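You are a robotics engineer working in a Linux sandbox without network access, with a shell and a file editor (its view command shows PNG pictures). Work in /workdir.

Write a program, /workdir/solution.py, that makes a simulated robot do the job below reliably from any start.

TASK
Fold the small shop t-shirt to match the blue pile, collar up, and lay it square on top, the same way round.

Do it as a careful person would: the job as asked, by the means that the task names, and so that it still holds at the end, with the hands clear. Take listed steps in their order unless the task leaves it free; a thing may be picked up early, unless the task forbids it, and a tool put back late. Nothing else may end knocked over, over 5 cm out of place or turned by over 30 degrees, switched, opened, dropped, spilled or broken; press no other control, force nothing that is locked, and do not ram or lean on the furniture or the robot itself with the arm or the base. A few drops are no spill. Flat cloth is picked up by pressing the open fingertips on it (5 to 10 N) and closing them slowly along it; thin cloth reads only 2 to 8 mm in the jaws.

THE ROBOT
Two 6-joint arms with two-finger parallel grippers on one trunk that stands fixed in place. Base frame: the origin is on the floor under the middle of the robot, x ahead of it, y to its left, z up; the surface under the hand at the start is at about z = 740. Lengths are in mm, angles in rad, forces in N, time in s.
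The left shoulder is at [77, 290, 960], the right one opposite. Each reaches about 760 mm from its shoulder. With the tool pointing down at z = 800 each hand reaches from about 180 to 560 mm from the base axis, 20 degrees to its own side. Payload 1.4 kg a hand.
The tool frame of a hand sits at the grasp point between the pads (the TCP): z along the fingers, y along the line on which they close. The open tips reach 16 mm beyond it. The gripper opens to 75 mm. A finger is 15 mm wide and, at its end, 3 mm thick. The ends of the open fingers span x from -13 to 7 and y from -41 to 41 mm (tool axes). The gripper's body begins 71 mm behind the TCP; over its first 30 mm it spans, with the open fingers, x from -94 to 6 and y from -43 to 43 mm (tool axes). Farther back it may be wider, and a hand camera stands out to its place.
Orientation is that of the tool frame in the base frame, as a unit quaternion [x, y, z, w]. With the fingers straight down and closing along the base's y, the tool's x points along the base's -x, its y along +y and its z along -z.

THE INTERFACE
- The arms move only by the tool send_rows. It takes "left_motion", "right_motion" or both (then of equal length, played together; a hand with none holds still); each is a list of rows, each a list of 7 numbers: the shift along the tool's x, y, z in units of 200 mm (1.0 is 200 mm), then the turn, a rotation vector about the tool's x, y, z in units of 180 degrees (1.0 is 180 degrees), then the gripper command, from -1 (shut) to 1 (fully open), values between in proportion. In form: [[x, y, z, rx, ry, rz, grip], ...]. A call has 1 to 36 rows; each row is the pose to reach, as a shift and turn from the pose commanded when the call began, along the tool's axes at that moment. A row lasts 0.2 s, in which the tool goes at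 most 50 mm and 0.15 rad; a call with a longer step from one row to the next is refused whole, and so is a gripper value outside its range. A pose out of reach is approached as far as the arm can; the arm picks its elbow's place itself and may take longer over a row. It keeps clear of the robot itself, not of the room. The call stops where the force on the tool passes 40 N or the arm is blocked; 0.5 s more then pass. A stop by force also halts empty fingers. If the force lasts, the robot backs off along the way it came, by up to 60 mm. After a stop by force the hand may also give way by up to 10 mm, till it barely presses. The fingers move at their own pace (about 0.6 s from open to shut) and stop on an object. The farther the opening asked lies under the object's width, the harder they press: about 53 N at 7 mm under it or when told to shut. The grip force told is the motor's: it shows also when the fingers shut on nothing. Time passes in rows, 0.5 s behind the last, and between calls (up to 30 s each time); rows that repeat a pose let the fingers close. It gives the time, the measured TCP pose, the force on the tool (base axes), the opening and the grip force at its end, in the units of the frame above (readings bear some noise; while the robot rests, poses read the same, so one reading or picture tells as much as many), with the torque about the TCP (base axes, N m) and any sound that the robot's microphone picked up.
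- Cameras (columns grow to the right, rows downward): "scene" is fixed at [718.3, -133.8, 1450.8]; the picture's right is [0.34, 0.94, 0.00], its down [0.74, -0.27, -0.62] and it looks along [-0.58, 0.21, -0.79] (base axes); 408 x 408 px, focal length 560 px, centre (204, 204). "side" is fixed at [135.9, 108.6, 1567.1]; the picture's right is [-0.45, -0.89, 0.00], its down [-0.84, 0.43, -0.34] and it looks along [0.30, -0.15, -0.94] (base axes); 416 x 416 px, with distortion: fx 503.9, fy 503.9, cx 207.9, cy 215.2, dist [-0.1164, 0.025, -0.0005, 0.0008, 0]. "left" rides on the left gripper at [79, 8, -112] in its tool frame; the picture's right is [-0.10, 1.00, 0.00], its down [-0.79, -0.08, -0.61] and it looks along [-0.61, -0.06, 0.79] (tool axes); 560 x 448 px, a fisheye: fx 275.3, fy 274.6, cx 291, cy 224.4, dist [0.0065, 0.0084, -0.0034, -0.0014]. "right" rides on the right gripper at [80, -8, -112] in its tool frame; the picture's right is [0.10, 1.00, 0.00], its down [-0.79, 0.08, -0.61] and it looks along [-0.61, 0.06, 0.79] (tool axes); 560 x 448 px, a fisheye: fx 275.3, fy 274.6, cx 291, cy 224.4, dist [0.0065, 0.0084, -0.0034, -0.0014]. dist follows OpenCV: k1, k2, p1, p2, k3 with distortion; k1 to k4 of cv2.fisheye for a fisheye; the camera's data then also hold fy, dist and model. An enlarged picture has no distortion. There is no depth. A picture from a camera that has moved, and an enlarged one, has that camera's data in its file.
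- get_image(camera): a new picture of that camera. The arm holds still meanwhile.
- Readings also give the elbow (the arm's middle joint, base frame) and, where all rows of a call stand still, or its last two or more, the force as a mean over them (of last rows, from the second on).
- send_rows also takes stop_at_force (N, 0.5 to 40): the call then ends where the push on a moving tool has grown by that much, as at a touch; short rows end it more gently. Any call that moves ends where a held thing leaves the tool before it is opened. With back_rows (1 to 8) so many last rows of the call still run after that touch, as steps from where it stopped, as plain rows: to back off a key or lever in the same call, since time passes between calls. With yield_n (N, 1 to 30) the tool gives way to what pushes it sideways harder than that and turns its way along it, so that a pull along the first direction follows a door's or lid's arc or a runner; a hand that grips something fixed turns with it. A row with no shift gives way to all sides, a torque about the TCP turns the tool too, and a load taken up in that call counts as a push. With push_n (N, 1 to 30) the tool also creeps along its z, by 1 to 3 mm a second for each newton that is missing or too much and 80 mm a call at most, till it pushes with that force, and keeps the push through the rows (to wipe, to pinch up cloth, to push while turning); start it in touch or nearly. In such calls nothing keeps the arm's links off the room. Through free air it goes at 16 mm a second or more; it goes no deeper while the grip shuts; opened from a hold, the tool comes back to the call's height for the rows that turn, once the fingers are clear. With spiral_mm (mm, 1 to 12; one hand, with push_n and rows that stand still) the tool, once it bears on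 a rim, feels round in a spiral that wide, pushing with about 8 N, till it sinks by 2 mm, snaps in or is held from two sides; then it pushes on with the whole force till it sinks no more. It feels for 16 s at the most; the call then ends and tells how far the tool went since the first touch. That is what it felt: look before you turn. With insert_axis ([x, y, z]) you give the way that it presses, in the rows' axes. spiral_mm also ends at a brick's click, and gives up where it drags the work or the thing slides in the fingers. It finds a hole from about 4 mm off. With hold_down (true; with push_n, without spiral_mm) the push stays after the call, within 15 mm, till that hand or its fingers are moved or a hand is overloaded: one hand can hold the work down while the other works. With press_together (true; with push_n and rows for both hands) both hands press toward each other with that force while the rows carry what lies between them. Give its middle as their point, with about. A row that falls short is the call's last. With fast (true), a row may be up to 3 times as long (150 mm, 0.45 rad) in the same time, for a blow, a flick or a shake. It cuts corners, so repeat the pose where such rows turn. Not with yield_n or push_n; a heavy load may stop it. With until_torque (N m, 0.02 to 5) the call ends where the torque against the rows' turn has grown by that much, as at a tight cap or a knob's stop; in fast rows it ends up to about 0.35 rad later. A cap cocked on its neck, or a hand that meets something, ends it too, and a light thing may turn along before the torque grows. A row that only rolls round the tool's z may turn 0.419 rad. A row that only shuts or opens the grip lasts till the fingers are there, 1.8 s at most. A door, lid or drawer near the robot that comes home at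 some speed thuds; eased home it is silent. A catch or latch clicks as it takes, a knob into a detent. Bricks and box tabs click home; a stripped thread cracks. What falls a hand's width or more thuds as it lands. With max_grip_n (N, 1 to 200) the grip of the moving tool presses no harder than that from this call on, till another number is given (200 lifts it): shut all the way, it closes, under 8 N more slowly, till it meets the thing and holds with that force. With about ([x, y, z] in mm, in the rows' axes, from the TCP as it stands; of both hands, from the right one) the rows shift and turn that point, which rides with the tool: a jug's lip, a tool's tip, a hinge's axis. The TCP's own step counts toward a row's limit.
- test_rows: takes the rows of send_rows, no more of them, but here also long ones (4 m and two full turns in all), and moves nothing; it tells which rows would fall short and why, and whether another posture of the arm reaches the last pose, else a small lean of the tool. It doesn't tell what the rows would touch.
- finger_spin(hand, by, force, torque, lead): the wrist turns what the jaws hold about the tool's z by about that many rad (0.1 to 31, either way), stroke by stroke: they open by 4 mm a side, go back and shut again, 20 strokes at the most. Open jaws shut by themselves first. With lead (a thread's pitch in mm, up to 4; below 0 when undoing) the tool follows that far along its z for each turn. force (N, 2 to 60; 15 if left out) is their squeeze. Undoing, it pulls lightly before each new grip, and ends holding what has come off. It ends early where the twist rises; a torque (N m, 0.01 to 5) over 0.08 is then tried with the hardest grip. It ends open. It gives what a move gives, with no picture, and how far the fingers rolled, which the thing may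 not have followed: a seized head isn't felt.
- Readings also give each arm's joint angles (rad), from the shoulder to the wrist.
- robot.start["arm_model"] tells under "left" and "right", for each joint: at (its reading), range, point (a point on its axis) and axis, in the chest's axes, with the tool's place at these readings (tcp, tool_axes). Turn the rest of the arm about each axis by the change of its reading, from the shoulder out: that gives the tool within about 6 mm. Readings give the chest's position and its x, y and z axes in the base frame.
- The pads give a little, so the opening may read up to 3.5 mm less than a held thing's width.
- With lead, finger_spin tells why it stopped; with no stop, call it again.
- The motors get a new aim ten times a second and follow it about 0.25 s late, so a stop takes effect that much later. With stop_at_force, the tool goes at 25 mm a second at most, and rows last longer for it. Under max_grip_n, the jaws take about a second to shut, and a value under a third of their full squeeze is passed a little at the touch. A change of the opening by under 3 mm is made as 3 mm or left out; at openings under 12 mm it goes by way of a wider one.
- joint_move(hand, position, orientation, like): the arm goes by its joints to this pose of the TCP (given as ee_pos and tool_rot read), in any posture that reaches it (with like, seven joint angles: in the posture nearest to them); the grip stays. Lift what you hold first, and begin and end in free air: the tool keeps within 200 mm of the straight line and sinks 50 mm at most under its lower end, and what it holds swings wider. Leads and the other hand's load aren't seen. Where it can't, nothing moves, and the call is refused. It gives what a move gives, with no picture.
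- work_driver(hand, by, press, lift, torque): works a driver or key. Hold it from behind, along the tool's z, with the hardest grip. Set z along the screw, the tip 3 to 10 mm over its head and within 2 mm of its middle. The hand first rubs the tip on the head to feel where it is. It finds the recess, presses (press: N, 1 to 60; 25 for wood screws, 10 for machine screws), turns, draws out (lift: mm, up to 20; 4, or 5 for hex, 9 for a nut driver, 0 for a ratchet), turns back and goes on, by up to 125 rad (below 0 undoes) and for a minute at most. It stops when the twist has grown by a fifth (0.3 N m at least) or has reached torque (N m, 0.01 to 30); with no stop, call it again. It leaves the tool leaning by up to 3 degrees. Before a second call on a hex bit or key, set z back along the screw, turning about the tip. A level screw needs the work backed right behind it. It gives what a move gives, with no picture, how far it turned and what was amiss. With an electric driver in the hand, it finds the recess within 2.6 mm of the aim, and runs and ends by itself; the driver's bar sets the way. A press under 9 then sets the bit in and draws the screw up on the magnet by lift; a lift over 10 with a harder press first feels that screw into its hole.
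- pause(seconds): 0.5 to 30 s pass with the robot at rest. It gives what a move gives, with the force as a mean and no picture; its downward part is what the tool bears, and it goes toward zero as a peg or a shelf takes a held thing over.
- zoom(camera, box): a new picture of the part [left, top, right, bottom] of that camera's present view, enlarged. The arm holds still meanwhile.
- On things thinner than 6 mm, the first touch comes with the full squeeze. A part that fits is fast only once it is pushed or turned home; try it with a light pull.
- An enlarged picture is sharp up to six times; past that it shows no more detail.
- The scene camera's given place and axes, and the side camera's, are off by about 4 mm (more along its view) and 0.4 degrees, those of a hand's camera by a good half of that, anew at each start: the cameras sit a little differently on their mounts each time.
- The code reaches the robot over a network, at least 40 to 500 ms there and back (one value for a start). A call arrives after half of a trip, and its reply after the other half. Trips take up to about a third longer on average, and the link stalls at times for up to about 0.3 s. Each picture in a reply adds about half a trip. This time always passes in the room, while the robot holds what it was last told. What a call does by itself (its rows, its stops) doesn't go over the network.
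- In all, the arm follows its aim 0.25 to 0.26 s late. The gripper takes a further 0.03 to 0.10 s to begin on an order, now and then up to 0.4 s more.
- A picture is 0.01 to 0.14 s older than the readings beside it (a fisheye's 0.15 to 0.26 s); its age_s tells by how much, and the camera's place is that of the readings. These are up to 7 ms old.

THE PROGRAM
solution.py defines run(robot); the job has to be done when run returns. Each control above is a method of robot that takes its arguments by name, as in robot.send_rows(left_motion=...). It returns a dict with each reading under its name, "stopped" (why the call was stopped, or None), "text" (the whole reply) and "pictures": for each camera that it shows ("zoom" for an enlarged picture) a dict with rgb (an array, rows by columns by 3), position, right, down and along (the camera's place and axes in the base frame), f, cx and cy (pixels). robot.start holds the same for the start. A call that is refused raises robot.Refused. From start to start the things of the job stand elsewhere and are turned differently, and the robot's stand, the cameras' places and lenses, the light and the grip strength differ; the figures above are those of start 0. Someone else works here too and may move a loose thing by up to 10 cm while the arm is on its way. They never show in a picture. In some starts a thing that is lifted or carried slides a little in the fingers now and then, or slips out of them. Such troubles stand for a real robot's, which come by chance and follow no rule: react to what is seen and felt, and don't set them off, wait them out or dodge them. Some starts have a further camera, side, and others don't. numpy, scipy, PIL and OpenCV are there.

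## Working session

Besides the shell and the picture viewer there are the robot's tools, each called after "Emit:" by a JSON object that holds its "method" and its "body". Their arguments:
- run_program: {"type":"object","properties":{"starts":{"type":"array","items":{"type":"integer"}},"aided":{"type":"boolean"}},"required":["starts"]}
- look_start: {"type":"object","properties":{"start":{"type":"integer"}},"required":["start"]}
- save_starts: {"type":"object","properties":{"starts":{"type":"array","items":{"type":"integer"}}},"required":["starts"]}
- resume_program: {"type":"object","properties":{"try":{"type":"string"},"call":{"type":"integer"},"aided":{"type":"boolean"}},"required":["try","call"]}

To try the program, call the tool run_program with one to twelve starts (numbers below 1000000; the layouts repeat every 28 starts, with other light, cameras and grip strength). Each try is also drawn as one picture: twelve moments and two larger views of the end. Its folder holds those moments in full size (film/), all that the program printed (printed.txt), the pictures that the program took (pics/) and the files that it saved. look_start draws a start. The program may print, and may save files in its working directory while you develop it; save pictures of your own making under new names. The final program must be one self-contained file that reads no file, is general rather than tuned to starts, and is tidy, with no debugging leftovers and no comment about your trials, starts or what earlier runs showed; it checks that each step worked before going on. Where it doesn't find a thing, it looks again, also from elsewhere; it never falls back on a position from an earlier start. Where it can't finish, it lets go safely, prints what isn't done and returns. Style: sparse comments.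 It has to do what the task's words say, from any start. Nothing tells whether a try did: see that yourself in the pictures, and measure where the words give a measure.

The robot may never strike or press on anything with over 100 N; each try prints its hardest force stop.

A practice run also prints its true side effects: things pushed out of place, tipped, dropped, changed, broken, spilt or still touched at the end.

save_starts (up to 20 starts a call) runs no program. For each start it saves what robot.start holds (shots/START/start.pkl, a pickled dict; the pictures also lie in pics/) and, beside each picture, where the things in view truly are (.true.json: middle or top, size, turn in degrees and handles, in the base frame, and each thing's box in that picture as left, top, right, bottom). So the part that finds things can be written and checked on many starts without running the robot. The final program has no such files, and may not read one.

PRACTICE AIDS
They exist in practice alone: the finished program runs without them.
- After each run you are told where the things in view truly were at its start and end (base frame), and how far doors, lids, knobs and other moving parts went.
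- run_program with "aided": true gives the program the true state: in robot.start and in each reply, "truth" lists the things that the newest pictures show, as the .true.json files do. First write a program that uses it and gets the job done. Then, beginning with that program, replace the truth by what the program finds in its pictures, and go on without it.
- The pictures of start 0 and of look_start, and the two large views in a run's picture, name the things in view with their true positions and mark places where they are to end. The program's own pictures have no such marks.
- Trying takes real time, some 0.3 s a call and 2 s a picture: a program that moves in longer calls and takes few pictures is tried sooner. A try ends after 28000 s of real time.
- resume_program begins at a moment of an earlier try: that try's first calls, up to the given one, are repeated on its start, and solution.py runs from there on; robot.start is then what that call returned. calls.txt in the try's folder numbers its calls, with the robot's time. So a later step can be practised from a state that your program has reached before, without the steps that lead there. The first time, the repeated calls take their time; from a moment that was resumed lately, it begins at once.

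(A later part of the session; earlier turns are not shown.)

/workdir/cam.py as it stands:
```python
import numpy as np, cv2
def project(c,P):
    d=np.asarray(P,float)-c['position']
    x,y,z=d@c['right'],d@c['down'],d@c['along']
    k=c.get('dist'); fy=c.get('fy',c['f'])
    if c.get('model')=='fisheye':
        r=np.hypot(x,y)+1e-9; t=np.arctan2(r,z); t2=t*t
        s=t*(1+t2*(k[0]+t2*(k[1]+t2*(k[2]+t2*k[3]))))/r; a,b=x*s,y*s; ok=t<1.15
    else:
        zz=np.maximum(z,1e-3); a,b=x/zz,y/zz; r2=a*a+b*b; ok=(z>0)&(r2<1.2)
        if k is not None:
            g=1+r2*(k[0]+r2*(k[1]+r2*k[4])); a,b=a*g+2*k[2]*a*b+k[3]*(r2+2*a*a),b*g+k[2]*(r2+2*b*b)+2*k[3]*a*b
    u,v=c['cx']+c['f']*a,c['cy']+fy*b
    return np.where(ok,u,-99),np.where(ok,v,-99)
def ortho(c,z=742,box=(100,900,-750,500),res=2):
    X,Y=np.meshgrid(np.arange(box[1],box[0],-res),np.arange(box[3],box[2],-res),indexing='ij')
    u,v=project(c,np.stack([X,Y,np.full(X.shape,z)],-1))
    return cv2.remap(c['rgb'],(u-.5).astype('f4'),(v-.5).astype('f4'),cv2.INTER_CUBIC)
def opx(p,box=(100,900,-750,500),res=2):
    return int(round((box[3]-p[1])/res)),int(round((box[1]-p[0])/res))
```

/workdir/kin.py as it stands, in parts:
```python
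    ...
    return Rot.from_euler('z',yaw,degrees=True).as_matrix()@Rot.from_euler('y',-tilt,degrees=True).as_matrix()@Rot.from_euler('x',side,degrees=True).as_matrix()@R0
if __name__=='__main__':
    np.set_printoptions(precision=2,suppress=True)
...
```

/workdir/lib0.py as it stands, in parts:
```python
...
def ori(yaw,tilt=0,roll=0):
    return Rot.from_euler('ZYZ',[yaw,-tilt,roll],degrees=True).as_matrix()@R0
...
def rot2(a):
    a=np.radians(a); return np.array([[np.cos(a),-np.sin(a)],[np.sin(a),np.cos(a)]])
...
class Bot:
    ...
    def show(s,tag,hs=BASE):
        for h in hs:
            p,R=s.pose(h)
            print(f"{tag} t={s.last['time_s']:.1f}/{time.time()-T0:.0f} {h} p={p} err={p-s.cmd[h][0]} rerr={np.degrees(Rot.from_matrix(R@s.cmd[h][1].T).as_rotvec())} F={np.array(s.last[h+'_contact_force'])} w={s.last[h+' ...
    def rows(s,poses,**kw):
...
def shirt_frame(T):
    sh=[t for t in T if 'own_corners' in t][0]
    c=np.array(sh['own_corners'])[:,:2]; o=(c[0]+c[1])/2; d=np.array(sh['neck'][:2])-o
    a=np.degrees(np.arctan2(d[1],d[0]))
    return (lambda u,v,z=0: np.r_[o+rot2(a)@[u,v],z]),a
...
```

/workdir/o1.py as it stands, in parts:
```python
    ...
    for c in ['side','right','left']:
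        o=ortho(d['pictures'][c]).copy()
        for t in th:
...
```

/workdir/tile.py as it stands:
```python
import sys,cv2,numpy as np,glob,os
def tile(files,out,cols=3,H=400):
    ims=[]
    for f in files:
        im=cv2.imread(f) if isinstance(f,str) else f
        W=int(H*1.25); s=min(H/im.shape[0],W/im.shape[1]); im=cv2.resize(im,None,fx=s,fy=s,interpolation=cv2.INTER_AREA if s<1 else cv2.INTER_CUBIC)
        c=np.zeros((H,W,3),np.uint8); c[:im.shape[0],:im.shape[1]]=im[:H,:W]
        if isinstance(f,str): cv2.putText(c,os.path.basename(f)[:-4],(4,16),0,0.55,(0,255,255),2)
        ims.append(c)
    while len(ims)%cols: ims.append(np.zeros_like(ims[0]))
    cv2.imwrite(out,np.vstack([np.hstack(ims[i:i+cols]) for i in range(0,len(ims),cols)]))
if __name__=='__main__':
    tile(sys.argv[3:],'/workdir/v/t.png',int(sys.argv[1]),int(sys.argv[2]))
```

```bash
cd /workdir; ls -ld --time-style=full-iso runs/*/printed.txt; d=$(ls -d runs/* | tail -1); cat $d/printed.txt | cut -c1-150; python3 tile.py 5 240 $(ls $d/pics/*.png | grep -v 000_)
```

```text
-rw-r--r-- 1 agent agent 7038 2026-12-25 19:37:56.260535892 +0000 runs/005_start1/printed.txt
-rw-r--r-- 1 agent agent 5291 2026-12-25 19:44:59.492553743 +0000 runs/006_start1/printed.txt
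-rw-r--r-- 1 agent agent 3156 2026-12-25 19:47:31.208560142 +0000 runs/007_start1/printed.txt
-rw-r--r-- 1 agent agent 3155 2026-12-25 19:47:25.756559912 +0000 runs/007_start4/printed.txt
-rw-r--r-- 1 agent agent 3155 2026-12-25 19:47:24.532559861 +0000 runs/007_start7/printed.txt
v t=5.4/3 left p=[296.6 199.3 989.8] err=[-3.4 -0.7 -0.2] rerr=[-0.4 -0.1 -0.6] F=[-3.5  1.  -3. ] w=0.0 gf=43.0 stop=
v t=7.1/5 left p=[323.6 104.1 990.7] err=[-6.4  4.1  0.7] rerr=[-0.   1.1 -0.6] F=[-4.4  2.3 -2.7] w=0.0 gf=42.7 stop=
v t=8.6/6 left p=[397.9  98.1 960.8] err=[-2.1 -1.9  0.8] rerr=[-0.3 -0.3  0.5] F=[-5.6  2.8 -2. ] w=0.0 gf=42.5 stop=
v t=10.9/8 left p=[450.6 200.6 994.3] err=[ 0.6  0.6 -5.7] rerr=[0.7 1.1 0.7] F=[ 4.8 -4.   1.7] w=0.0 gf=42.9 stop=
v t=13.0/10 left p=[298.3  62.1 950.6] err=[-1.7  2.1  0.6] rerr=[-0.1 -0.8 -0.5] F=[-2.7  3.3 -1.9] w=0.0 gf=42.9 stop=
v t=17.5/13 left p=[474.2  58.3 924.5] err=[-5.8 -1.7  4.5] rerr=[-0.2  0.4 -0.9] F=[-4.3  2.  -1.4] w=0.0 gf=42.7 stop=
v t=20.1/15 left p=[533.6  99.4 905.2] err=[-6.4 -0.6  5.2] rerr=[0.1 0.6 0.7] F=[-7.3  3.  -1.5] w=0.0 gf=42.9 stop=
v t=22.6/17 left p=[279.9 151.4 795.6] err=[-0.1  1.4 -4.4] rerr=[ 0.7  1.3 -0.2] F=[ 3.4 -1.  -1.4] w=0.0 gf=42.6 stop=
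v t=25.3/19 left p=[596.7 199.4 805.2] err=[-3.3 -0.6  5.2] rerr=[0.4 0.1 0.9] F=[-7.   0.6  0.2] w=0.0 gf=43.2 stop=
v t=27.4/21 left p=[574.3 -19.6 815.7] err=[-5.7  0.4  5.7] rerr=[ 0.2  0.7 -0.1] F=[-6.8  3.4  1.7] w=0.0 gf=43.1 stop=
v t=29.9/23 left p=[ 300.7 -100.8  808.3] err=[  0.7  -0.8 -11.7] rerr=[ 0.7 -0.6 -0.7] F=[ 2.7 -4.8 -1.4] w=0.0 gf=42.5 stop=
v t=33.4/25 left p=[419.5 246.1 971.4] err=[-0.5 -3.9 -8.6] rerr=[-0.2  0.7  0.7] F=[ 1.8 -0.6 -0.5] w=0.0 gf=42.9 stop=
v t=36.7/27 left p=[306.1 200.5 988.4] err=[ 6.1  0.5 -1.6] rerr=[ 0.6 -0.3 -0.6] F=[ 4.1 -1.5  2. ] w=0.0 gf=43.1 stop=
v t=41.6/31 right p=[ 298.7 -200.6  989.4] err=[-1.3 -0.6 -0.6] rerr=[ 0.4 -0.5  0.4] F=[-3.1 -1.7 -1.5] w=0.0 gf=42.6 stop=
v t=43.3/32 right p=[ 323.8 -105.1  988.6] err=[-6.2 -5.1 -1.4] rerr=[0.  1.  0.5] F=[-3.  -4.2 -1.9] w=0.0 gf=42.9 stop=
v t=44.8/34 right p=[399.1 -97.4 960.2] err=[-0.9  2.6  0.2] rerr=[ 0.6 -0.5 -0.5] F=[-5.8 -2.5 -1.7] w=0.0 gf=42.9 stop=
v t=47.1/35 right p=[ 449.8 -197.4  993.7] err=[-0.2  2.6 -6.3] rerr=[-0.8  1.4 -0.6] F=[5.4 2.6 0.9] w=0.0 gf=43.1 stop=
v t=49.2/37 right p=[302.5 -59.6 950.4] err=[2.5 0.4 0.4] rerr=[ 0.1 -0.8 -0.4] F=[-2.2 -2.4 -1. ] w=0.0 gf=42.6 stop=
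v t=53.8/40 right p=[471.6 -58.5 924.7] err=[-8.4  1.5  4.7] rerr=[0.3 0.6 1.3] F=[-7.9 -2.6 -2. ] w=0.0 gf=42.8 stop=
v t=56.3/42 right p=[535.2 -97.4 906.4] err=[-4.8  2.6  6.4] rerr=[ 0.2  0.2 -0.3] F=[-8.6 -2.4 -2.1] w=0.0 gf=42.7 stop=
v t=58.8/44 right p=[ 277.  -154.9  795.5] err=[-3.  -4.9 -4.5] rerr=[-0.9  1.4  0.1] F=[ 3.8  0.1 -1. ] w=0.0 gf=42.4 stop=
v t=61.5/46 right p=[ 596.5 -200.3  807.3] err=[-3.5 -0.3  7.3] rerr=[-0.2 -0.1 -0.8] F=[-7.  -0.3  0.6] w=0.0 gf=42.5 stop=
v t=63.6/48 right p=[575.2  15.7 815.4] err=[-4.8 -4.3  5.4] rerr=[-0.1  0.9 -0.2] F=[-6.8 -2.9  1.5] w=0.0 gf=42.7 stop=
v t=66.1/49 right p=[304.4  98.6 811.4] err=[ 4.4 -1.4 -8.6] rerr=[-0.8 -0.5  0.6] F=[ 3.8  5.1 -1.1] w=0.0 gf=43.0 stop=
v t=69.6/52 right p=[ 421.5 -247.3  974.7] err=[ 1.5  2.7 -5.3] rerr=[ 0.3  0.6 -0.7] F=[ 2.1  0.8 -0.5] w=0.0 gf=42.7 stop=
v t=72.9/54 right p=[ 307.3 -201.9  988.6] err=[ 7.3 -1.9 -1.4] rerr=[-0.5 -0.4  0.6] F=[3.3 0.3 0.8] w=0.0 gf=42.7 stop=
```

View /workdir/v/t.png

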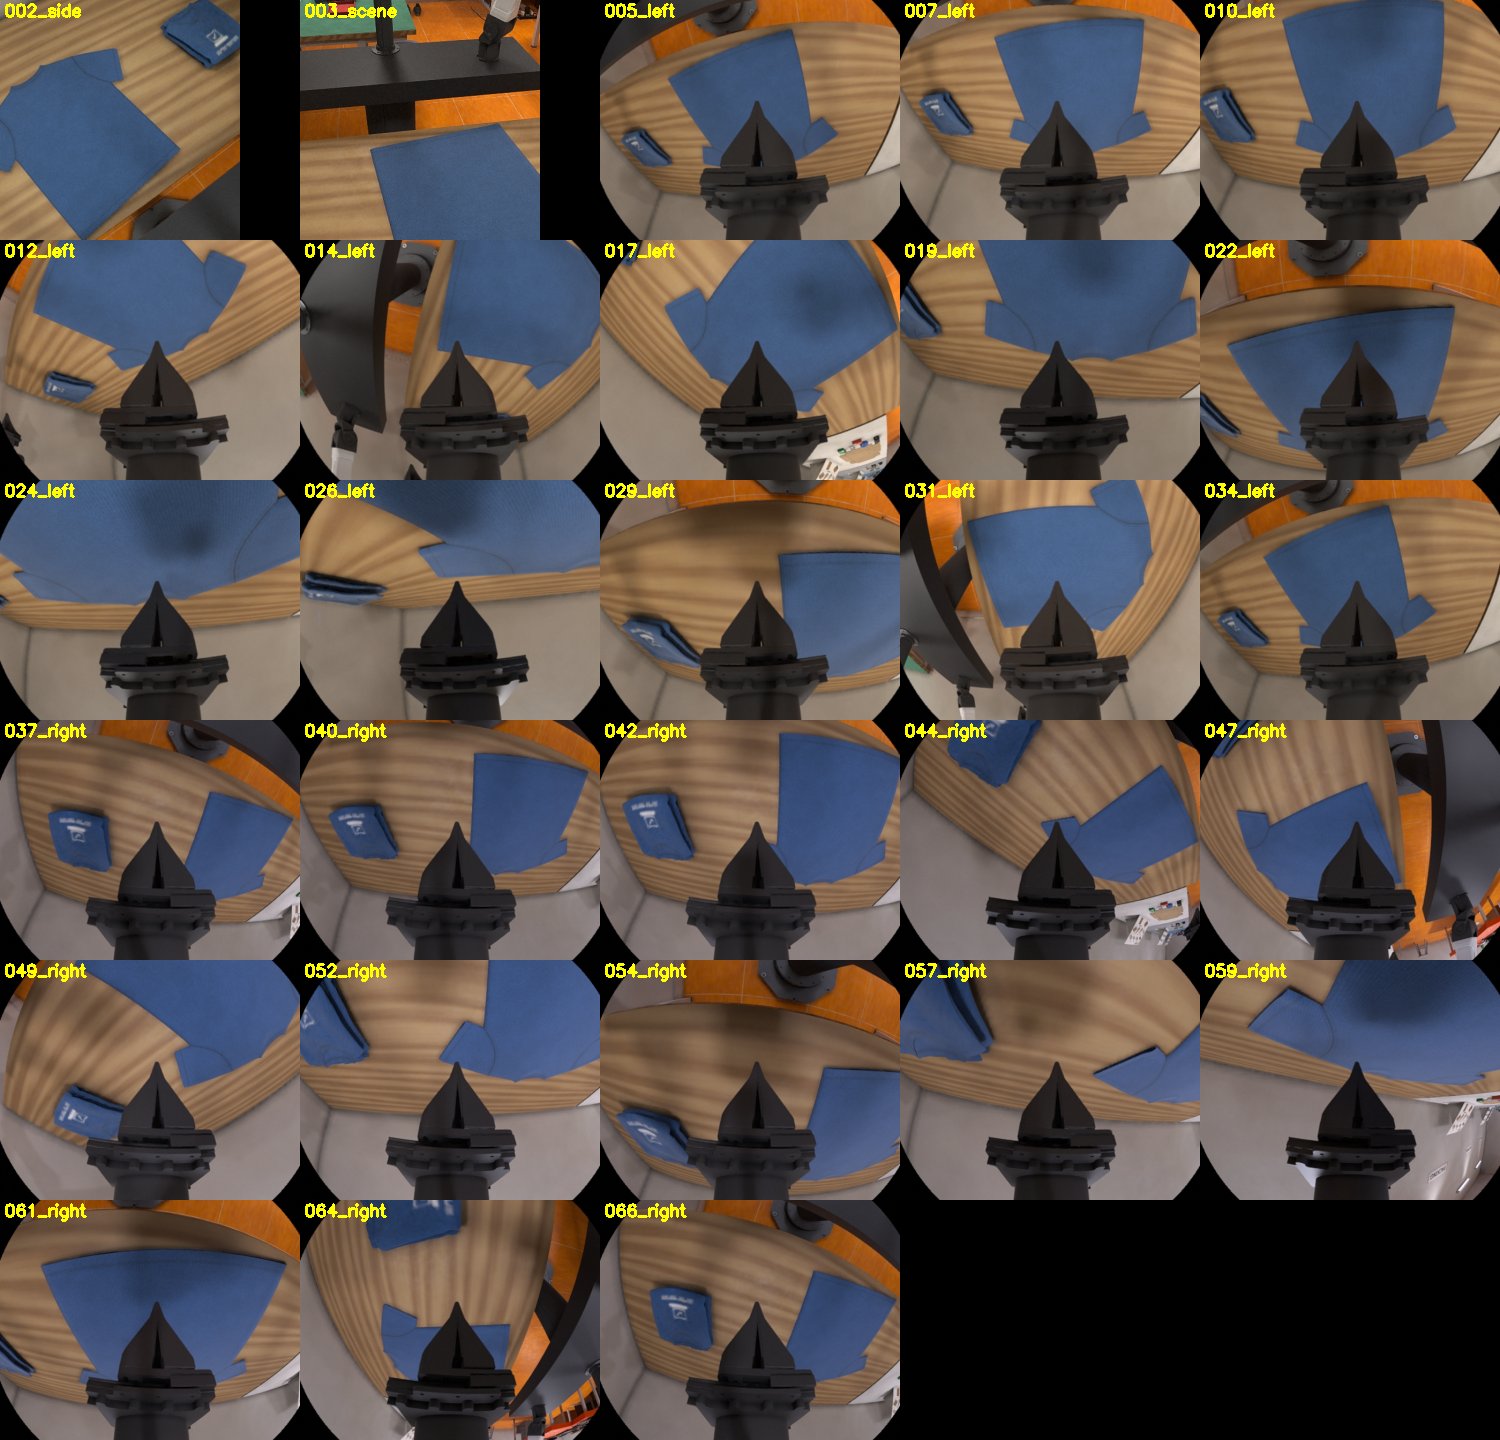

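```bash
cd /workdir; cat >> cam.py <<'E'
def rays(c,uv):
    a=(uv[:,0]-c['cx'])/c['f']; b=(uv[:,1]-c['cy'])/c.get('fy',c['f']); k=c.get('dist')
    if c.get('model')=='fisheye':
        r=np.hypot(a,b)+1e-9; t=r.copy()
        for _ in range(6):
            t2=t*t; t=r/(1+t2*(k[0]+t2*(k[1]+t2*(k[2]+t2*k[3]))))
        return np.c_[a/r*np.sin(t),b/r*np.sin(t),np.cos(t)]
    p=np.c_[a,b]
    if k is not None: p=cv2.undistortPoints(p[:,None],np.eye(3),np.array(k,float))[:,0]
    d=np.c_[p,np.ones(len(p))]; return d/np.linalg.norm(d,axis=1)[:,None]
def axes(c): return np.c_[c['right'],c['down'],c['along']]
def onplane(p,R,d,z):
    w=d@R.T; return p+w*((z-p[2])/np.minimum(w[:,2],-1e-2))[:,None]
def blueness(rgb):
    f=cv2.GaussianBlur(rgb.astype('f4'),(0,0),0.8); return (f[...,2]-f[...,0])/(f.sum(2)+15)
def edges(rgb):
    s=blueness(rgb); k=np.ones((7,7),np.uint8)
    blue=(s>0.1).astype('u1'); wood=(s<-0.12).astype('u1')
    n,lab,st,_=cv2.connectedComponentsWithStats(blue); blue=np.isin(lab,[i for i in range(1,n) if st[i,4]>150]).astype('u1')
    ok=(cv2.dilate(blue,k)&cv2.dilate(wood,k)).astype(bool); pts=[]
    for ax in (0,1):
        a,b=(s[:-1],s[1:]) if ax==0 else (s[:,:-1],s[:,1:])
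        y,x=np.nonzero((a*b<0)&(ok[:-1] if ax==0 else ok[:,:-1])); t=a[y,x]/(a[y,x]-b[y,x])
        pts.append(np.c_[x+.5+t*(ax==1),y+.5+t*(ax==0)])
    return np.vstack(pts)
E
cat > tpl.py <<'E'
import pickle,json,glob
from cam import *
from lib0 import *
img=np.full((1100,1300,3),255,np.uint8); allp=[]
for s,col in ((1,(255,0,0)),(4,(0,150,0)),(7,(0,0,255))):
    L=pickle.load(open(f'runs/007_start{s}/log.pkl','rb')); T=json.load(open(f'shots/{s}/pics/000_right.true.json'))['things']
    S,a=shirt_frame(T); c=[r['pictures']['side'] for r in L if 'side' in r['pictures']][0]
    P=onplane(c['position'],axes(c),rays(c,edges(c['rgb'])),742)[:,:2]
    q=(P-S(0,0)[:2])@rot2(a)
    for u,v in q:
        cv2.circle(img,(int(650-2*v),int(1060-2*u)),1,col,-1)
for u in range(0,501,50): cv2.line(img,(0,1060-2*u),(1300,1060-2*u),(200,200,200)); cv2.putText(img,str(u),(0,1060-2*u),0,.5,(0,0,0))
for v in range(-300,301,50): cv2.line(img,(650-2*v,0),(650-2*v,1100),(200,200,200)); cv2.putText(img,str(v),(650-2*v,1090),0,.5,(0,0,0))
cv2.imwrite('v/t.png',img)
print([ (k,list(r['pictures'])) for k,r in enumerate(L[:6])], L[4].keys())
E
python3 tpl.py
```

```text
[(0, []), (1, ['side']), (2, ['scene']), (3, []), (4, ['left']), (5, [])] dict_keys(['stopped', 'text', 'taken', 'truth', 'pictures'])
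```

View /workdir/v/t.png

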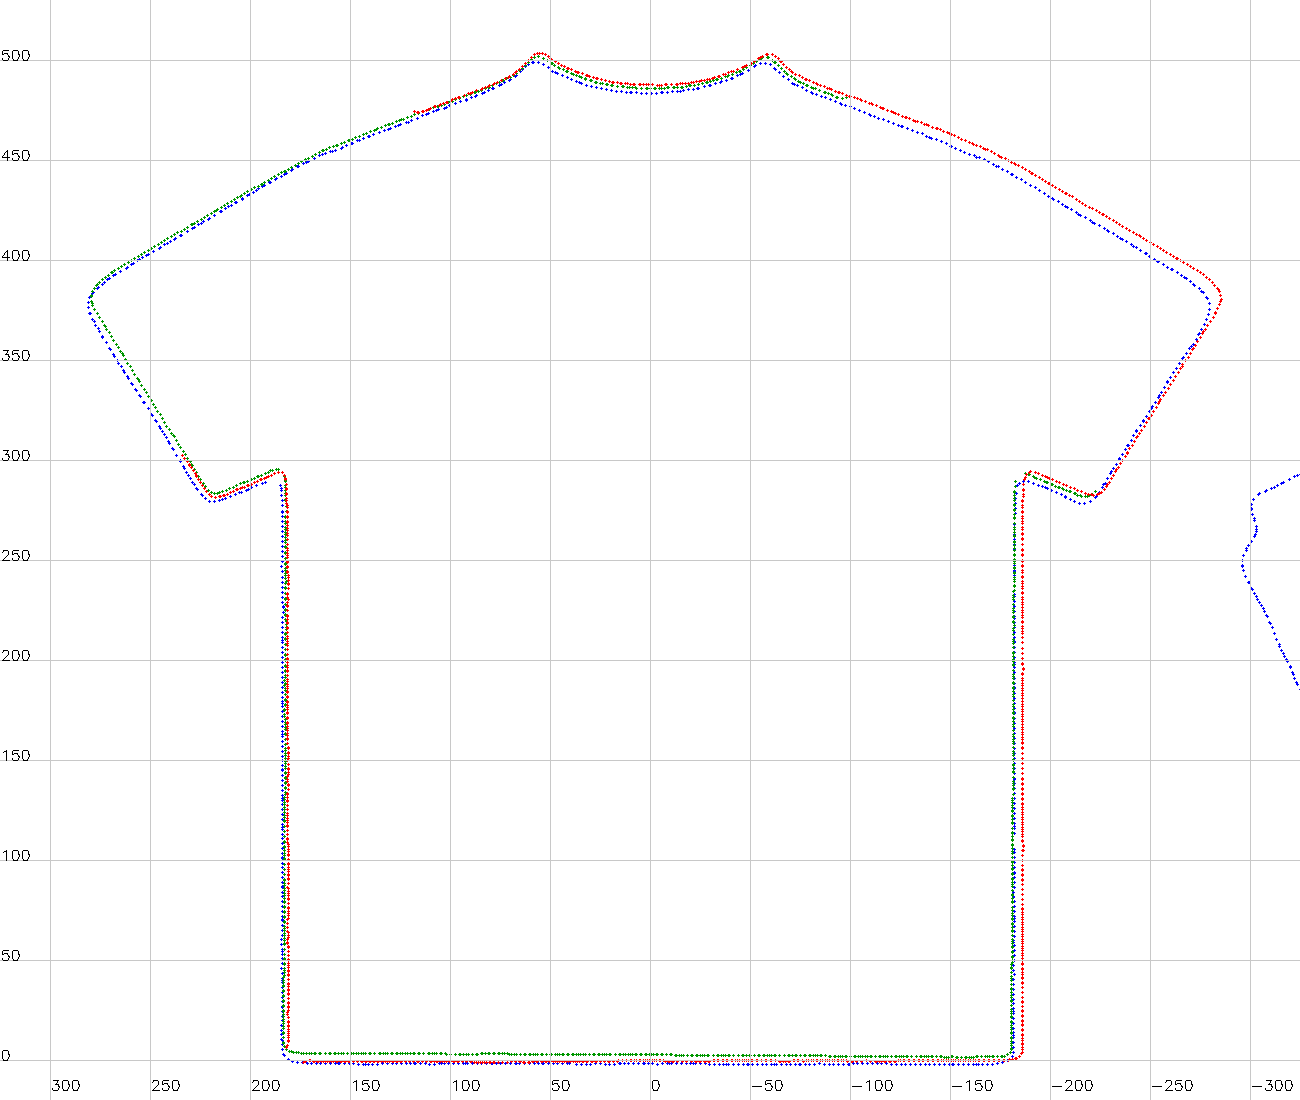

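```bash
cd /workdir; cat > cal1.py <<'E'
import pickle,json,glob
from cam import *
from lib0 import *
import kin
from scipy.optimize import least_squares
from scipy.spatial import cKDTree
np.set_printoptions(precision=2,suppress=True,linewidth=170)
H=np.array([(0,182.5),(294,183),(279,219),(383,283),(452,168),(490,70),(503,56),(490,35),(485,0)],float)
POLY=np.vstack([H,(H*[1,-1])[-2::-1]])
def dense(poly):
    P=[];N=[]
    for a,b in zip(poly,np.roll(poly,-1,0)):
        L=np.linalg.norm(b-a); n=int(L)+1; P.append(a+(b-a)*np.arange(n)[:,None]/n); N.append(np.tile(np.array([(b-a)[1],-(b-a)[0]])/L,(n,1)))
    return np.vstack(P),np.vstack(N)
DP,DN=dense(POLY)
def fitview(c,S,a,pile):
    W=np.c_[S(0,0)[:2]+DP@rot2(a).T,np.full(len(DP),742.)]
    e=edges(c['rgb']); d=rays(c,e); g=onplane(c['position'],axes(c),d,742)
    keep=(np.linalg.norm(g[:,:2]-pile,axis=1)>200)&(cKDTree(W).query(g)[0]<150); e=e[keep][::2]
    x=np.zeros(6)
    def cam(x):
        R=Rot.from_rotvec(x[:3]).as_matrix()@axes(c); return dict(c,position=c['position']+x[3:],right=R[:,0],down=R[:,1],along=R[:,2])
    for sc in (20,10,5,2,1,1,.7,.7):
        u=np.c_[project(cam(x),W)]; t=np.roll(u,-1,0)-u; n=np.c_[t[:,1],-t[:,0]]; n/=np.linalg.norm(n,axis=1)[:,None]+1e-9
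        dist,i=cKDTree(u).query(e); k=dist<4*sc+2; i=i[k]
        f=lambda x:np.r_[((np.c_[project(cam(x),W[i])]-e[k])*n[i]).sum(1),x[:3]/0.1,x[3:]/10]
        r=least_squares(f,x,loss='cauchy',f_scale=sc,x_scale=[.01]*3+[3]*3); x=r.x
    J=r.jac
    return x,J.T@J,np.sqrt(np.mean(r.fun**2)),k.mean()
if __name__=='__main__':
  out={}
  for s,pile in ((1,(428,-445)),(4,(474,-550)),(7,(558,-395))):
    L=pickle.load(open(f'runs/007_start{s}/log.pkl','rb')); T=json.load(open(f'shots/{s}/pics/000_right.true.json'))['things']
    S,a=shirt_frame(T)
    for k,r in enumerate(L):
        for h in ('left','right'):
            if h in r['pictures']:
                c=r['pictures'][h]; x,Hs,rms,fr=fitview(c,S,a,pile)
                q=np.array(L[k-1][h+'_joint angles']); tcp=np.array(L[k-1][h+'_ee_pos'])
                dt=x[3:]+np.cross(x[:3],tcp-c['position'])
                qp=np.array(L[max(k-3,0)][h+'_joint angles'])
                out.setdefault((s,h),[]).append(dict(x=x,H=Hs,q=q,qp=qp,pos=c['position'],R=axes(c),tcp=tcp,rms=rms,fr=fr,F=L[k-1][h+'_contact_force']))
                if s!=4: print(s,h,k,'rot',np.degrees(x[:3]),'dcam',x[3:].round(),'dtcp',dt.round(),'rms %.2f %.2f'%(rms,fr))
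  pickle.dump(out,open('cal1.pkl','wb'))
E
python3 cal1.py
```

```text
Traceback (most recent call last):
  File "/workdir/cal1.py", line 41, in <module>
    qp=np.array(L[max(k-3,0)][h+'_joint angles'])
                ~~~~~~~~~~~~~^^^^^^^^^^^^^^^^^^^
KeyError: 'left_joint angles'
```

```bash
cd /workdir; sed -i "s/qp=np.array(L\[max(k-3,0)\]\[h+'_joint angles'\])/qp=np.array([l for l in [L[0]]+L[:k-1] if h+'_joint angles' in l][-1][h+'_joint angles'])/" cal1.py; python3 cal1.py
```

```text
1 left 4 rot [ 0.91 -1.81  1.31] dcam [-3. -2.  2.] dtcp [1. 1. 4.] rms 0.23 1.00
1 left 6 rot [ 0.6  -1.6   1.58] dcam [-3. -3.  0.] dtcp [1. 0. 3.] rms 0.29 1.00
1 left 8 rot [ 0.89 -1.74  1.25] dcam [-2. -5. -1.] dtcp [ 1. -2.  1.] rms 0.41 1.00
1 left 10 rot [ 0.42 -1.08  1.59] dcam [-4. -4.  3.] dtcp [-0. -1.  4.] rms 0.45 1.00
1 left 12 rot [ 0.43 -2.13  1.46] dcam [-5. -3.  1.] dtcp [ 1. -1.  1.] rms 0.36 1.00
1 left 14 rot [ 0.93 -1.29  1.33] dcam [ 0. -5. -1.] dtcp [ 2. -2.  1.] rms 0.38 1.00
1 left 16 rot [ 0.06 -1.71  1.31] dcam [-3. -3. -5.] dtcp [-1. -0. -2.] rms 0.61 1.00
1 left 18 rot [ 1.6  -1.73  1.58] dcam [-2. -6.  3.] dtcp [ 1. -1.  5.] rms 0.25 1.00
1 left 20 rot [ 0.32 -1.64  1.92] dcam [-3. -8. -2.] dtcp [-0. -3.  1.] rms 0.52 1.00
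1 left 22 rot [ 0.66 -1.41  4.45] dcam [-15. -20.  -0.] dtcp [ -8. -11.   2.] rms 0.43 0.93
1 left 24 rot [-0.05 -1.94  1.21] dcam [-3. -0. -3.] dtcp [ 1.  1. -0.] rms 0.44 0.99
1 left 26 rot [ 0.47 -1.42  1.51] dcam [-5. -2.  3.] dtcp [ 0. -1.  3.] rms 0.33 1.00
1 left 28 rot [ 1.17 -1.74  1.35] dcam [-2. -3.  2.] dtcp [2. 1. 4.] rms 0.19 1.00
1 right 31 rot [-2.44  4.15 -2.32] dcam [13.  1.  5.] dtcp [ 6. -7. -1.] rms 0.35 1.00
1 right 33 rot [-3.21  4.29 -2.37] dcam [13. -3.  3.] dtcp [  6. -13.  -5.] rms 0.30 1.00
1 right 35 rot [-2.94  4.08 -2.11] dcam [15. -1.  3.] dtcp [ 7. -9. -4.] rms 0.28 1.00
1 right 37 rot [-1.52  4.98 -2.34] dcam [ 8.  2. -0.] dtcp [  3.  -4. -10.] rms 0.39 1.00
1 right 39 rot [-4.33  2.32 -2.44] dcam [ 9. -4.  4.] dtcp [  8. -13.  -3.] rms 0.38 1.00
1 right 41 rot [-3.14  5.48 -2.3 ] dcam [21.  0. -3.] dtcp [ 8. -9. -7.] rms 0.48 1.00
1 right 43 rot [-1.54  4.78 -1.89] dcam [ 9. -3. -0.] dtcp [  3.  -9. -10.] rms 0.56 1.00
1 right 45 rot [-4.54  3.93 -2.88] dcam [14.  4. 11.] dtcp [ 6. -9.  5.] rms 0.31 1.00
1 right 47 rot [-0.59  4.28 -2.09] dcam [ 5.  4. -3.] dtcp [  2.  -1. -12.] rms 0.49 1.00
1 right 49 rot [-2.97  4.53 -4.49] dcam [ 1. 10. -4.] dtcp [  5.  -0. -17.] rms 0.48 1.00
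1 right 51 rot [-4.42  2.63 -2.09] dcam [ 16. -12.  -1.] dtcp [ 12. -23.  -7.] rms 0.37 1.00
1 right 53 rot [-1.23  4.38 -2.31] dcam [ 4.  2. -6.] dtcp [-1. -1. -9.] rms 0.25 1.00
1 right 55 rot [-2.71  4.09 -2.38] dcam [13.  2.  5.] dtcp [ 6. -7. -2.] rms 0.36 1.00
7 left 4 rot [-0.88  1.25  4.79] dcam [-2. -5.  7.] dtcp [-3. -0.  5.] rms 0.38 1.00
7 left 6 rot [-0.75  1.93  4.44] dcam [-1. -4.  7.] dtcp [-3.  2.  4.] rms 0.33 1.00
7 left 8 rot [-0.59  1.27  4.8 ] dcam [ 2. -6.  6.] dtcp [ 0. -1.  4.] rms 0.45 1.00
7 left 10 rot [-1.89  1.79  4.46] dcam [-10.  -5.   1.] dtcp [-8. -1.  0.] rms 0.59 1.00
7 left 12 rot [0.92 1.31 4.71] dcam [-8.  2.  5.] dtcp [-5.  5.  3.] rms 0.39 1.00
7 left 14 rot [-0.92  1.76  3.93] dcam [ 8. -2.  5.] dtcp [2. 1. 2.] rms 0.53 1.00
7 left 16 rot [-1.41  1.8   4.78] dcam [ -1. -10.   2.] dtcp [-2. -3. -1.] rms 0.62 1.00
7 left 18 rot [-0.18  1.58  5.  ] dcam [ 0. -3.  7.] dtcp [-3.  3.  5.] rms 0.40 0.96
7 left 20 rot [-2.83  2.01  4.36] dcam [-3. -6.  3.] dtcp [-3.  1.  0.] rms 0.76 1.00
7 left 22 rot [-1.66  1.54  3.99] dcam [ -3. -11. -13.] dtcp [  2.  -3. -13.] rms 0.46 1.00
7 left 24 rot [0.51 1.23 4.09] dcam [ 1.  0. -5.] dtcp [ 1.  8. -7.] rms 0.20 1.00
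7 left 26 rot [-1.72  1.66  4.89] dcam [-9.  9. -2.] dtcp [-5.  7.  0.] rms 0.43 1.00
7 left 28 rot [-0.67  1.22  4.7 ] dcam [-2. -4.  7.] dtcp [-2.  1.  5.] rms 0.35 1.00
7 right 31 rot [-3.23  1.87  0.32] dcam [ 3. -1. 12.] dtcp [-1. -7.  8.] rms 0.25 1.00
7 right 33 rot [-3.68  1.76  0.34] dcam [ 2. -3.  5.] dtcp [-2. -9.  1.] rms 0.23 1.00
7 right 35 rot [-3.    1.37  0.34] dcam [3. 1. 4.] dtcp [ 1. -4.  1.] rms 0.32 1.00
7 right 37 rot [-2.58  2.77 -0.55] dcam [1. 0. 5.] dtcp [-3. -5. -2.] rms 0.39 1.00
7 right 39 rot [-3.87  0.17  0.33] dcam [ 6. -4.  7.] dtcp [  5. -12.   2.] rms 0.36 1.00
7 right 41 rot [-2.94  2.03  0.61] dcam [-0.  1. -4.] dtcp [-3. -4. -5.] rms 0.26 1.00
7 right 43 rot [-2.5   1.63 -0.36] dcam [-2.  2. -5.] dtcp [-4. -2. -9.] rms 0.31 1.00
7 right 45 rot [-3.3   1.87  0.35] dcam [ 5. -4.  4.] dtcp [  1. -10.   1.] rms 0.30 1.00
7 right 47 rot [-2.19  2.78 -0.96] dcam [-1.  6. -1.] dtcp [-4.  2. -8.] rms 0.33 1.00
7 right 49 rot [-2.72  2.2  -0.49] dcam [ 1. -4. -5.] dtcp [  1.  -6. -13.] rms 0.41 1.00
7 right 51 rot [-4.39  0.14  0.47] dcam [ 4. -6. -3.] dtcp [  4. -13.  -5.] rms 0.31 1.00
7 right 53 rot [-2.76  2.24 -0.38] dcam [2. 2. 5.] dtcp [-2. -4. -0.] rms 0.32 1.00
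7 right 55 rot [-3.4   2.02  0.46] dcam [ 4. -1. 11.] dtcp [ 0. -8.  7.] rms 0.25 1.00
```

```bash
cd /workdir; cat > cal2.py <<'E'
import pickle,numpy as np,kin
from scipy.spatial.transform import Rotation as Rot
np.set_printoptions(precision=2,suppress=True,linewidth=170)
D=pickle.load(open('cal1.pkl','rb'))
def sk(v): return np.array([[0,-v[2],v[1]],[v[2],0,-v[0]],[-v[1],v[0],0]])
def cols(h,v):
    P,Q,pts=kin.fk(h,v['q'],True); c=v['pos']; J=[]
    for i in (0,1,3,4,5,6):
        q=v['q'].copy(); q[i]+=1e-4; P2,Q2=kin.fk(h,q); w=Rot.from_matrix(Q2@Q.T).as_rotvec()/1e-4
        J.append(np.r_[w,(P2-P)/1e-4+np.cross(w,c-P)])
    J=np.array(J).T
    T=np.zeros((6,6)); T[:3,:3]=Q; T[3:,:3]=-sk(c-P)@Q; T[3:,3:]=Q
    # gravity lever on the pitch joints
    m=[(pts[3],.8),(pts[4],.7),((P+pts[5])/2,1.0)]; rad=np.r_[pts[4][:2]-pts[0][:2],0]; rad/=np.linalg.norm(rad)
    tau=[sum(w*(p-pts[j])@rad for p,w in m[k:])/1000 for k,j in enumerate((1,3,4))]
    sg=np.sign(v['q']-v['qp'])[[0,1,3,4,5,6]]
    B=np.zeros((6,6)); B[:3,:3]=np.eye(3); B[3:,:3]=-sk(c-pts[0]); B[3:,3:]=np.eye(3)
    return dict(J=J,T=T,g=J[:,1:4]*tau,b=J*sg,B=B,z=np.array([[0,0,0,0,0,1.]]).T)
pri=dict(J=[.03]*6,T=[.06]*3+[6]*3,g=[.05]*3,b=[.01]*6,B=[.01]*3+[4]*3,z=[3])
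for model in ('T','J','TJ','TJg','TJb','TJgb','TJgB'):
    print('==',model); E=[]
    for (s,h),V in D.items():
        V=[v for v in V if v['fr']>.95]
        A=[np.hstack([cols(h,v)[k] for k in model]) for v in V]; p=np.concatenate([pri[k] for k in model])
        Ws=[np.linalg.inv(np.linalg.inv(v['H'])*9+np.diag([.002]*3+[1]*3)**2) for v in V]
        def solve(idx):
            N=np.diag(1/p**2)+sum(A[i].T@Ws[i]@A[i] for i in idx); return np.linalg.solve(N,sum(A[i].T@Ws[i]@V[i]['x'] for i in idx))
        for i,v in enumerate(V):
            r=v['x']-A[i]@solve([j for j in range(len(V)) if j!=i])
            g=np.r_[v['tcp'][:2],742]
            E.append(np.r_[np.degrees(r[:3]),r[3:]+np.cross(r[:3],v['tcp']-v['pos']),(r[3:]+np.cross(r[:3],g-v['pos']))[:2]])
        x=solve(range(len(V)))
        if model in('TJg','TJgb'): print(s,h,np.where(p<1,np.degrees(x),x).round(1))
    print('LOO rms',np.sqrt(np.mean(np.square(E),0)))
E
python3 cal2.py
```

```text
== T
LOO rms [1.39 1.39 0.51 3.97 4.08 4.87 7.76 6.53]
== J
LOO rms [0.43 0.47 0.43 2.8  4.42 4.39 2.8  4.79]
== TJ
LOO rms [0.49 0.46 0.45 2.84 4.29 3.37 2.78 4.16]
== TJg
1 left [ 0.1 -0.3 -1.5  0.   0.3 -1.9  0.7 -0.9  0.5 -0.8  1.6  0.4  0.8 -0.4  0.3]
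1 right [  0.2   0.5   1.6 -11.1  -1.9   3.6  -0.4   1.8  -2.4   4.7   1.    0.3   0.3   0.2   1.4]
4 left [-0.  -0.7 -1.8 -0.1  2.  -1.7  0.4 -1.9  2.3 -2.9  0.2  0.3  0.9 -1.4  1.5]
4 right [-0.2 -0.5 -0.5  1.6  0.6 -4.3  0.6 -1.   1.8 -1.8  0.5 -0.1  0.6 -1.5  3. ]
7 left [ 0.3  0.2 -3.3 -0.3 -2.  -5.3 -0.6 -0.3  0.9  0.7 -0.7  0.9  0.8 -1.8  2.1]
7 right [-0.2  0.4  0.2 -2.2 -2.9 -0.1  0.6  1.5 -1.7  3.5  2.3 -0.1  0.3 -1.7  4.9]
LOO rms [0.53 0.49 0.45 2.77 4.29 3.36 2.83 4.23]
== TJb
LOO rms [0.46 0.43 0.43 2.66 4.04 3.42 2.33 3.8 ]
== TJgb
1 left [-0.1 -0.3 -1.4  0.8 -0.1 -2.   0.5 -0.9 -0.1 -0.8  1.4  0.3  0.9  0.7 -1.4 -0.1 -0.   0.1 -0.1 -0.1 -0.1]
1 right [ 0.6  0.7  1.4 -8.9 -1.6  3.4 -0.7  2.2 -3.3  4.4  0.6  0.2 -0.   1.9  3.9 -0.3  0.1  0.3  0.  -0.4 -0.1]
4 left [ 0.  -0.7 -1.8 -0.3  2.1 -1.1  0.4 -2.2  1.5 -2.7  0.3  0.3  1.3  0.3 -2.5  0.1 -0.1  0.1 -0.2  0.  -0.1]
4 right [-0.2 -0.4 -0.5  1.8  0.7 -3.   0.5 -1.4  1.1 -1.6  0.4 -0.1  1.  -0.  -0.9  0.  -0.   0.1 -0.2 -0.1 -0.1]
7 left [-0.   0.3 -3.2  0.5 -1.9 -4.  -0.7 -0.5 -0.1  0.8 -0.9  0.9  1.   0.   2.4 -0.1  0.   0.3 -0.  -0.2 -0.2]
7 right [ 0.1  0.6  0.1 -0.6 -2.3 -0.2  0.4  1.5 -2.9  3.2  2.  -0.1  0.3  1.1  2.8 -0.2  0.   0.2 -0.1 -0.3 -0.4]
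LOO rms [0.48 0.45 0.42 2.64 3.97 3.34 2.52 3.87]
== TJgB
LOO rms [0.43 0.47 0.48 1.98 2.36 2.88 2.39 2.27]
```

```bash
cd /workdir; cat > stiff.py <<'E'
import pickle,numpy as np,kin
from lib0 import *
np.set_printoptions(precision=3,suppress=True,linewidth=170)
poses=[((300,200,990),(-10,0,0)),((330,100,990),(-30,10,30)),((400,100,960),(-20,0,20)),((450,200,1000),(-10,20,-30)),((300,60,950),(-40,0,-30)),((480,60,920),(-30,10,80)),
       ((540,100,900),(-20,20,20)),((280,150,800),(0,0,0)),((600,200,800),(-10,30,0)),((580,-20,810),(-30,45,0)),((300,-100,820),(-55,10,55)),((420,250,980),(-5,10,-80)),((300,200,990),(-10,0,0))]
def jac(h,q0):
    P,Q=kin.fk(h,q0); J=[]
    for i in (0,1,3,4,5,6):
        q=q0.copy(); q[i]+=1e-4; P2,Q2=kin.fk(h,q); J.append(np.r_[(P2-P)/1000,Rot.from_matrix(Q2@Q.T).as_rotvec()]/1e-4)
    return np.array(J).T
import matplotlib
E
sed -i '$d' stiff.py; cat >> stiff.py <<'E'
for s in (1,4,7):
    L=pickle.load(open(f'runs/007_start{s}/log.pkl','rb'))
    for h,sg in (('left',1),('right',-1)):
        ks=[k-1 for k,r in enumerate(L) if h in r['pictures']]; DQ=[];TA=[];Js=[]
        for k,(p,o) in zip(ks,poses):
            r=L[k]; J=jac(h,np.array(r[h+'_joint angles']))
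            e=np.r_[(np.array(r[h+'_ee_pos'])-[p[0],sg*p[1],p[2]])/1000,(Rot.from_quat(r[h+'_tool_rot'])*Rot.from_matrix(ori(sg*o[0],o[1],sg*o[2])).inv()).as_rotvec()]
            DQ.append(np.linalg.solve(J,e)); TA.append(J.T@np.r_[r[h+'_contact_force'],r[h+'_torque']]); Js.append(J)
        DQ=np.array(DQ);TA=np.array(TA)
        c=np.array([np.polyfit(TA[:,j],DQ[:,j],1) for j in range(6)])
        res=DQ-TA*c[:,0]-c[:,1]
        print(s,h,'kp',(1/c[:,0]).round(),'off',c[:,1],'res',res.std(0),'dq',DQ.std(0),'mm',np.std([J[:3]@r*1000 for J,r in zip(Js,res)],0).round(1))
print(np.c_[DQ,TA])
E
python3 stiff.py
```

```text
1 left kp [ 81. -37. 110. 269.  46.  65.] off [-0.     0.002  0.003  0.002 -0.    -0.001] res [0.002 0.012 0.005 0.013 0.008 0.01 ] dq [0.004 0.02  0.014 0.013 0.009 0.01 ] mm [2.2 1.8 5.4]
1 right kp [  92.  -35.  131.  523. -143.   84.] off [-0.001  0.009  0.002 -0.     0.002  0.001] res [0.003 0.011 0.004 0.011 0.007 0.01 ] dq [0.004 0.021 0.012 0.011 0.008 0.01 ] mm [2.7 2.3 4.5]
4 left kp [111. -33.  96. 456.  89.  30.] off [ 0.     0.008  0.003 -0.002  0.     0.001] res [0.004 0.018 0.009 0.013 0.008 0.012] dq [0.005 0.025 0.018 0.013 0.008 0.013] mm [2.5 1.9 6.2]
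4 right kp [  59.  -47.   84. -809.  118.   46.] off [ 0.001 -0.     0.001  0.003  0.003  0.   ] res [0.005 0.018 0.011 0.012 0.008 0.013] dq [0.005 0.02  0.02  0.013 0.008 0.014] mm [2.9 2.6 6. ]
7 left kp [1858.  -31.  138.  210. -237.  153.] off [ 0.003  0.01   0.002 -0.     0.002  0.002] res [0.004 0.01  0.008 0.014 0.009 0.012] dq [0.004 0.02  0.014 0.015 0.009 0.012] mm [1.8 2.1 5. ]
7 right kp [ 95. -37. 120. 755. 209.  30.] off [-0.002  0.008  0.     0.001  0.001  0.002] res [0.003 0.014 0.008 0.012 0.008 0.013] dq [0.005 0.021 0.015 0.012 0.009 0.013] mm [2.9 2.5 4.6]
[[-0.001 -0.016  0.018 -0.014 -0.003 -0.009 -0.038  0.207  1.086  0.734  0.08  -0.11 ]
 [-0.007 -0.017  0.027  0.004 -0.011 -0.014 -0.452  0.521  1.653  1.238  0.305 -0.253]
 [ 0.004 -0.013  0.02  -0.018 -0.005  0.012  0.285  0.578  1.628  1.396 -0.092 -0.072]
 [ 0.009  0.03  -0.02   0.019  0.011  0.018  0.43  -0.063 -1.439 -1.379 -0.097 -0.054]
 [-0.001 -0.002 -0.    -0.009  0.009  0.005 -0.064  0.327  1.004  0.719  0.024  0.064]
 [ 0.006 -0.02   0.016  0.012 -0.012 -0.015  0.863  1.26   2.541  2.078 -0.147 -0.372]
 [ 0.007 -0.019  0.008  0.012 -0.     0.013  0.533  1.604  2.705  2.308 -0.195 -0.026]
 [-0.008  0.021 -0.002  0.009  0.003 -0.01  -0.468 -0.288 -1.211 -0.824  0.321 -0.055]
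 [ 0.003 -0.027  0.02   0.006  0.012  0.013  0.516  0.741  2.007  1.548 -0.132  0.044]
 [-0.003 -0.027  0.02   0.021 -0.003  0.005  0.631  0.27   1.716  1.372 -0.139  0.034]
 [-0.004  0.024 -0.01  -0.008  0.012 -0.017 -0.23  -0.514 -1.862 -1.579  0.166  0.16 ]
 [ 0.003  0.019 -0.005 -0.005 -0.005  0.017  0.158  0.148 -0.457 -0.578 -0.086 -0.06 ]
 [-0.007  0.021 -0.019 -0.005  0.011 -0.016 -0.169 -0.182 -0.989 -0.812  0.19  -0.094]]
```

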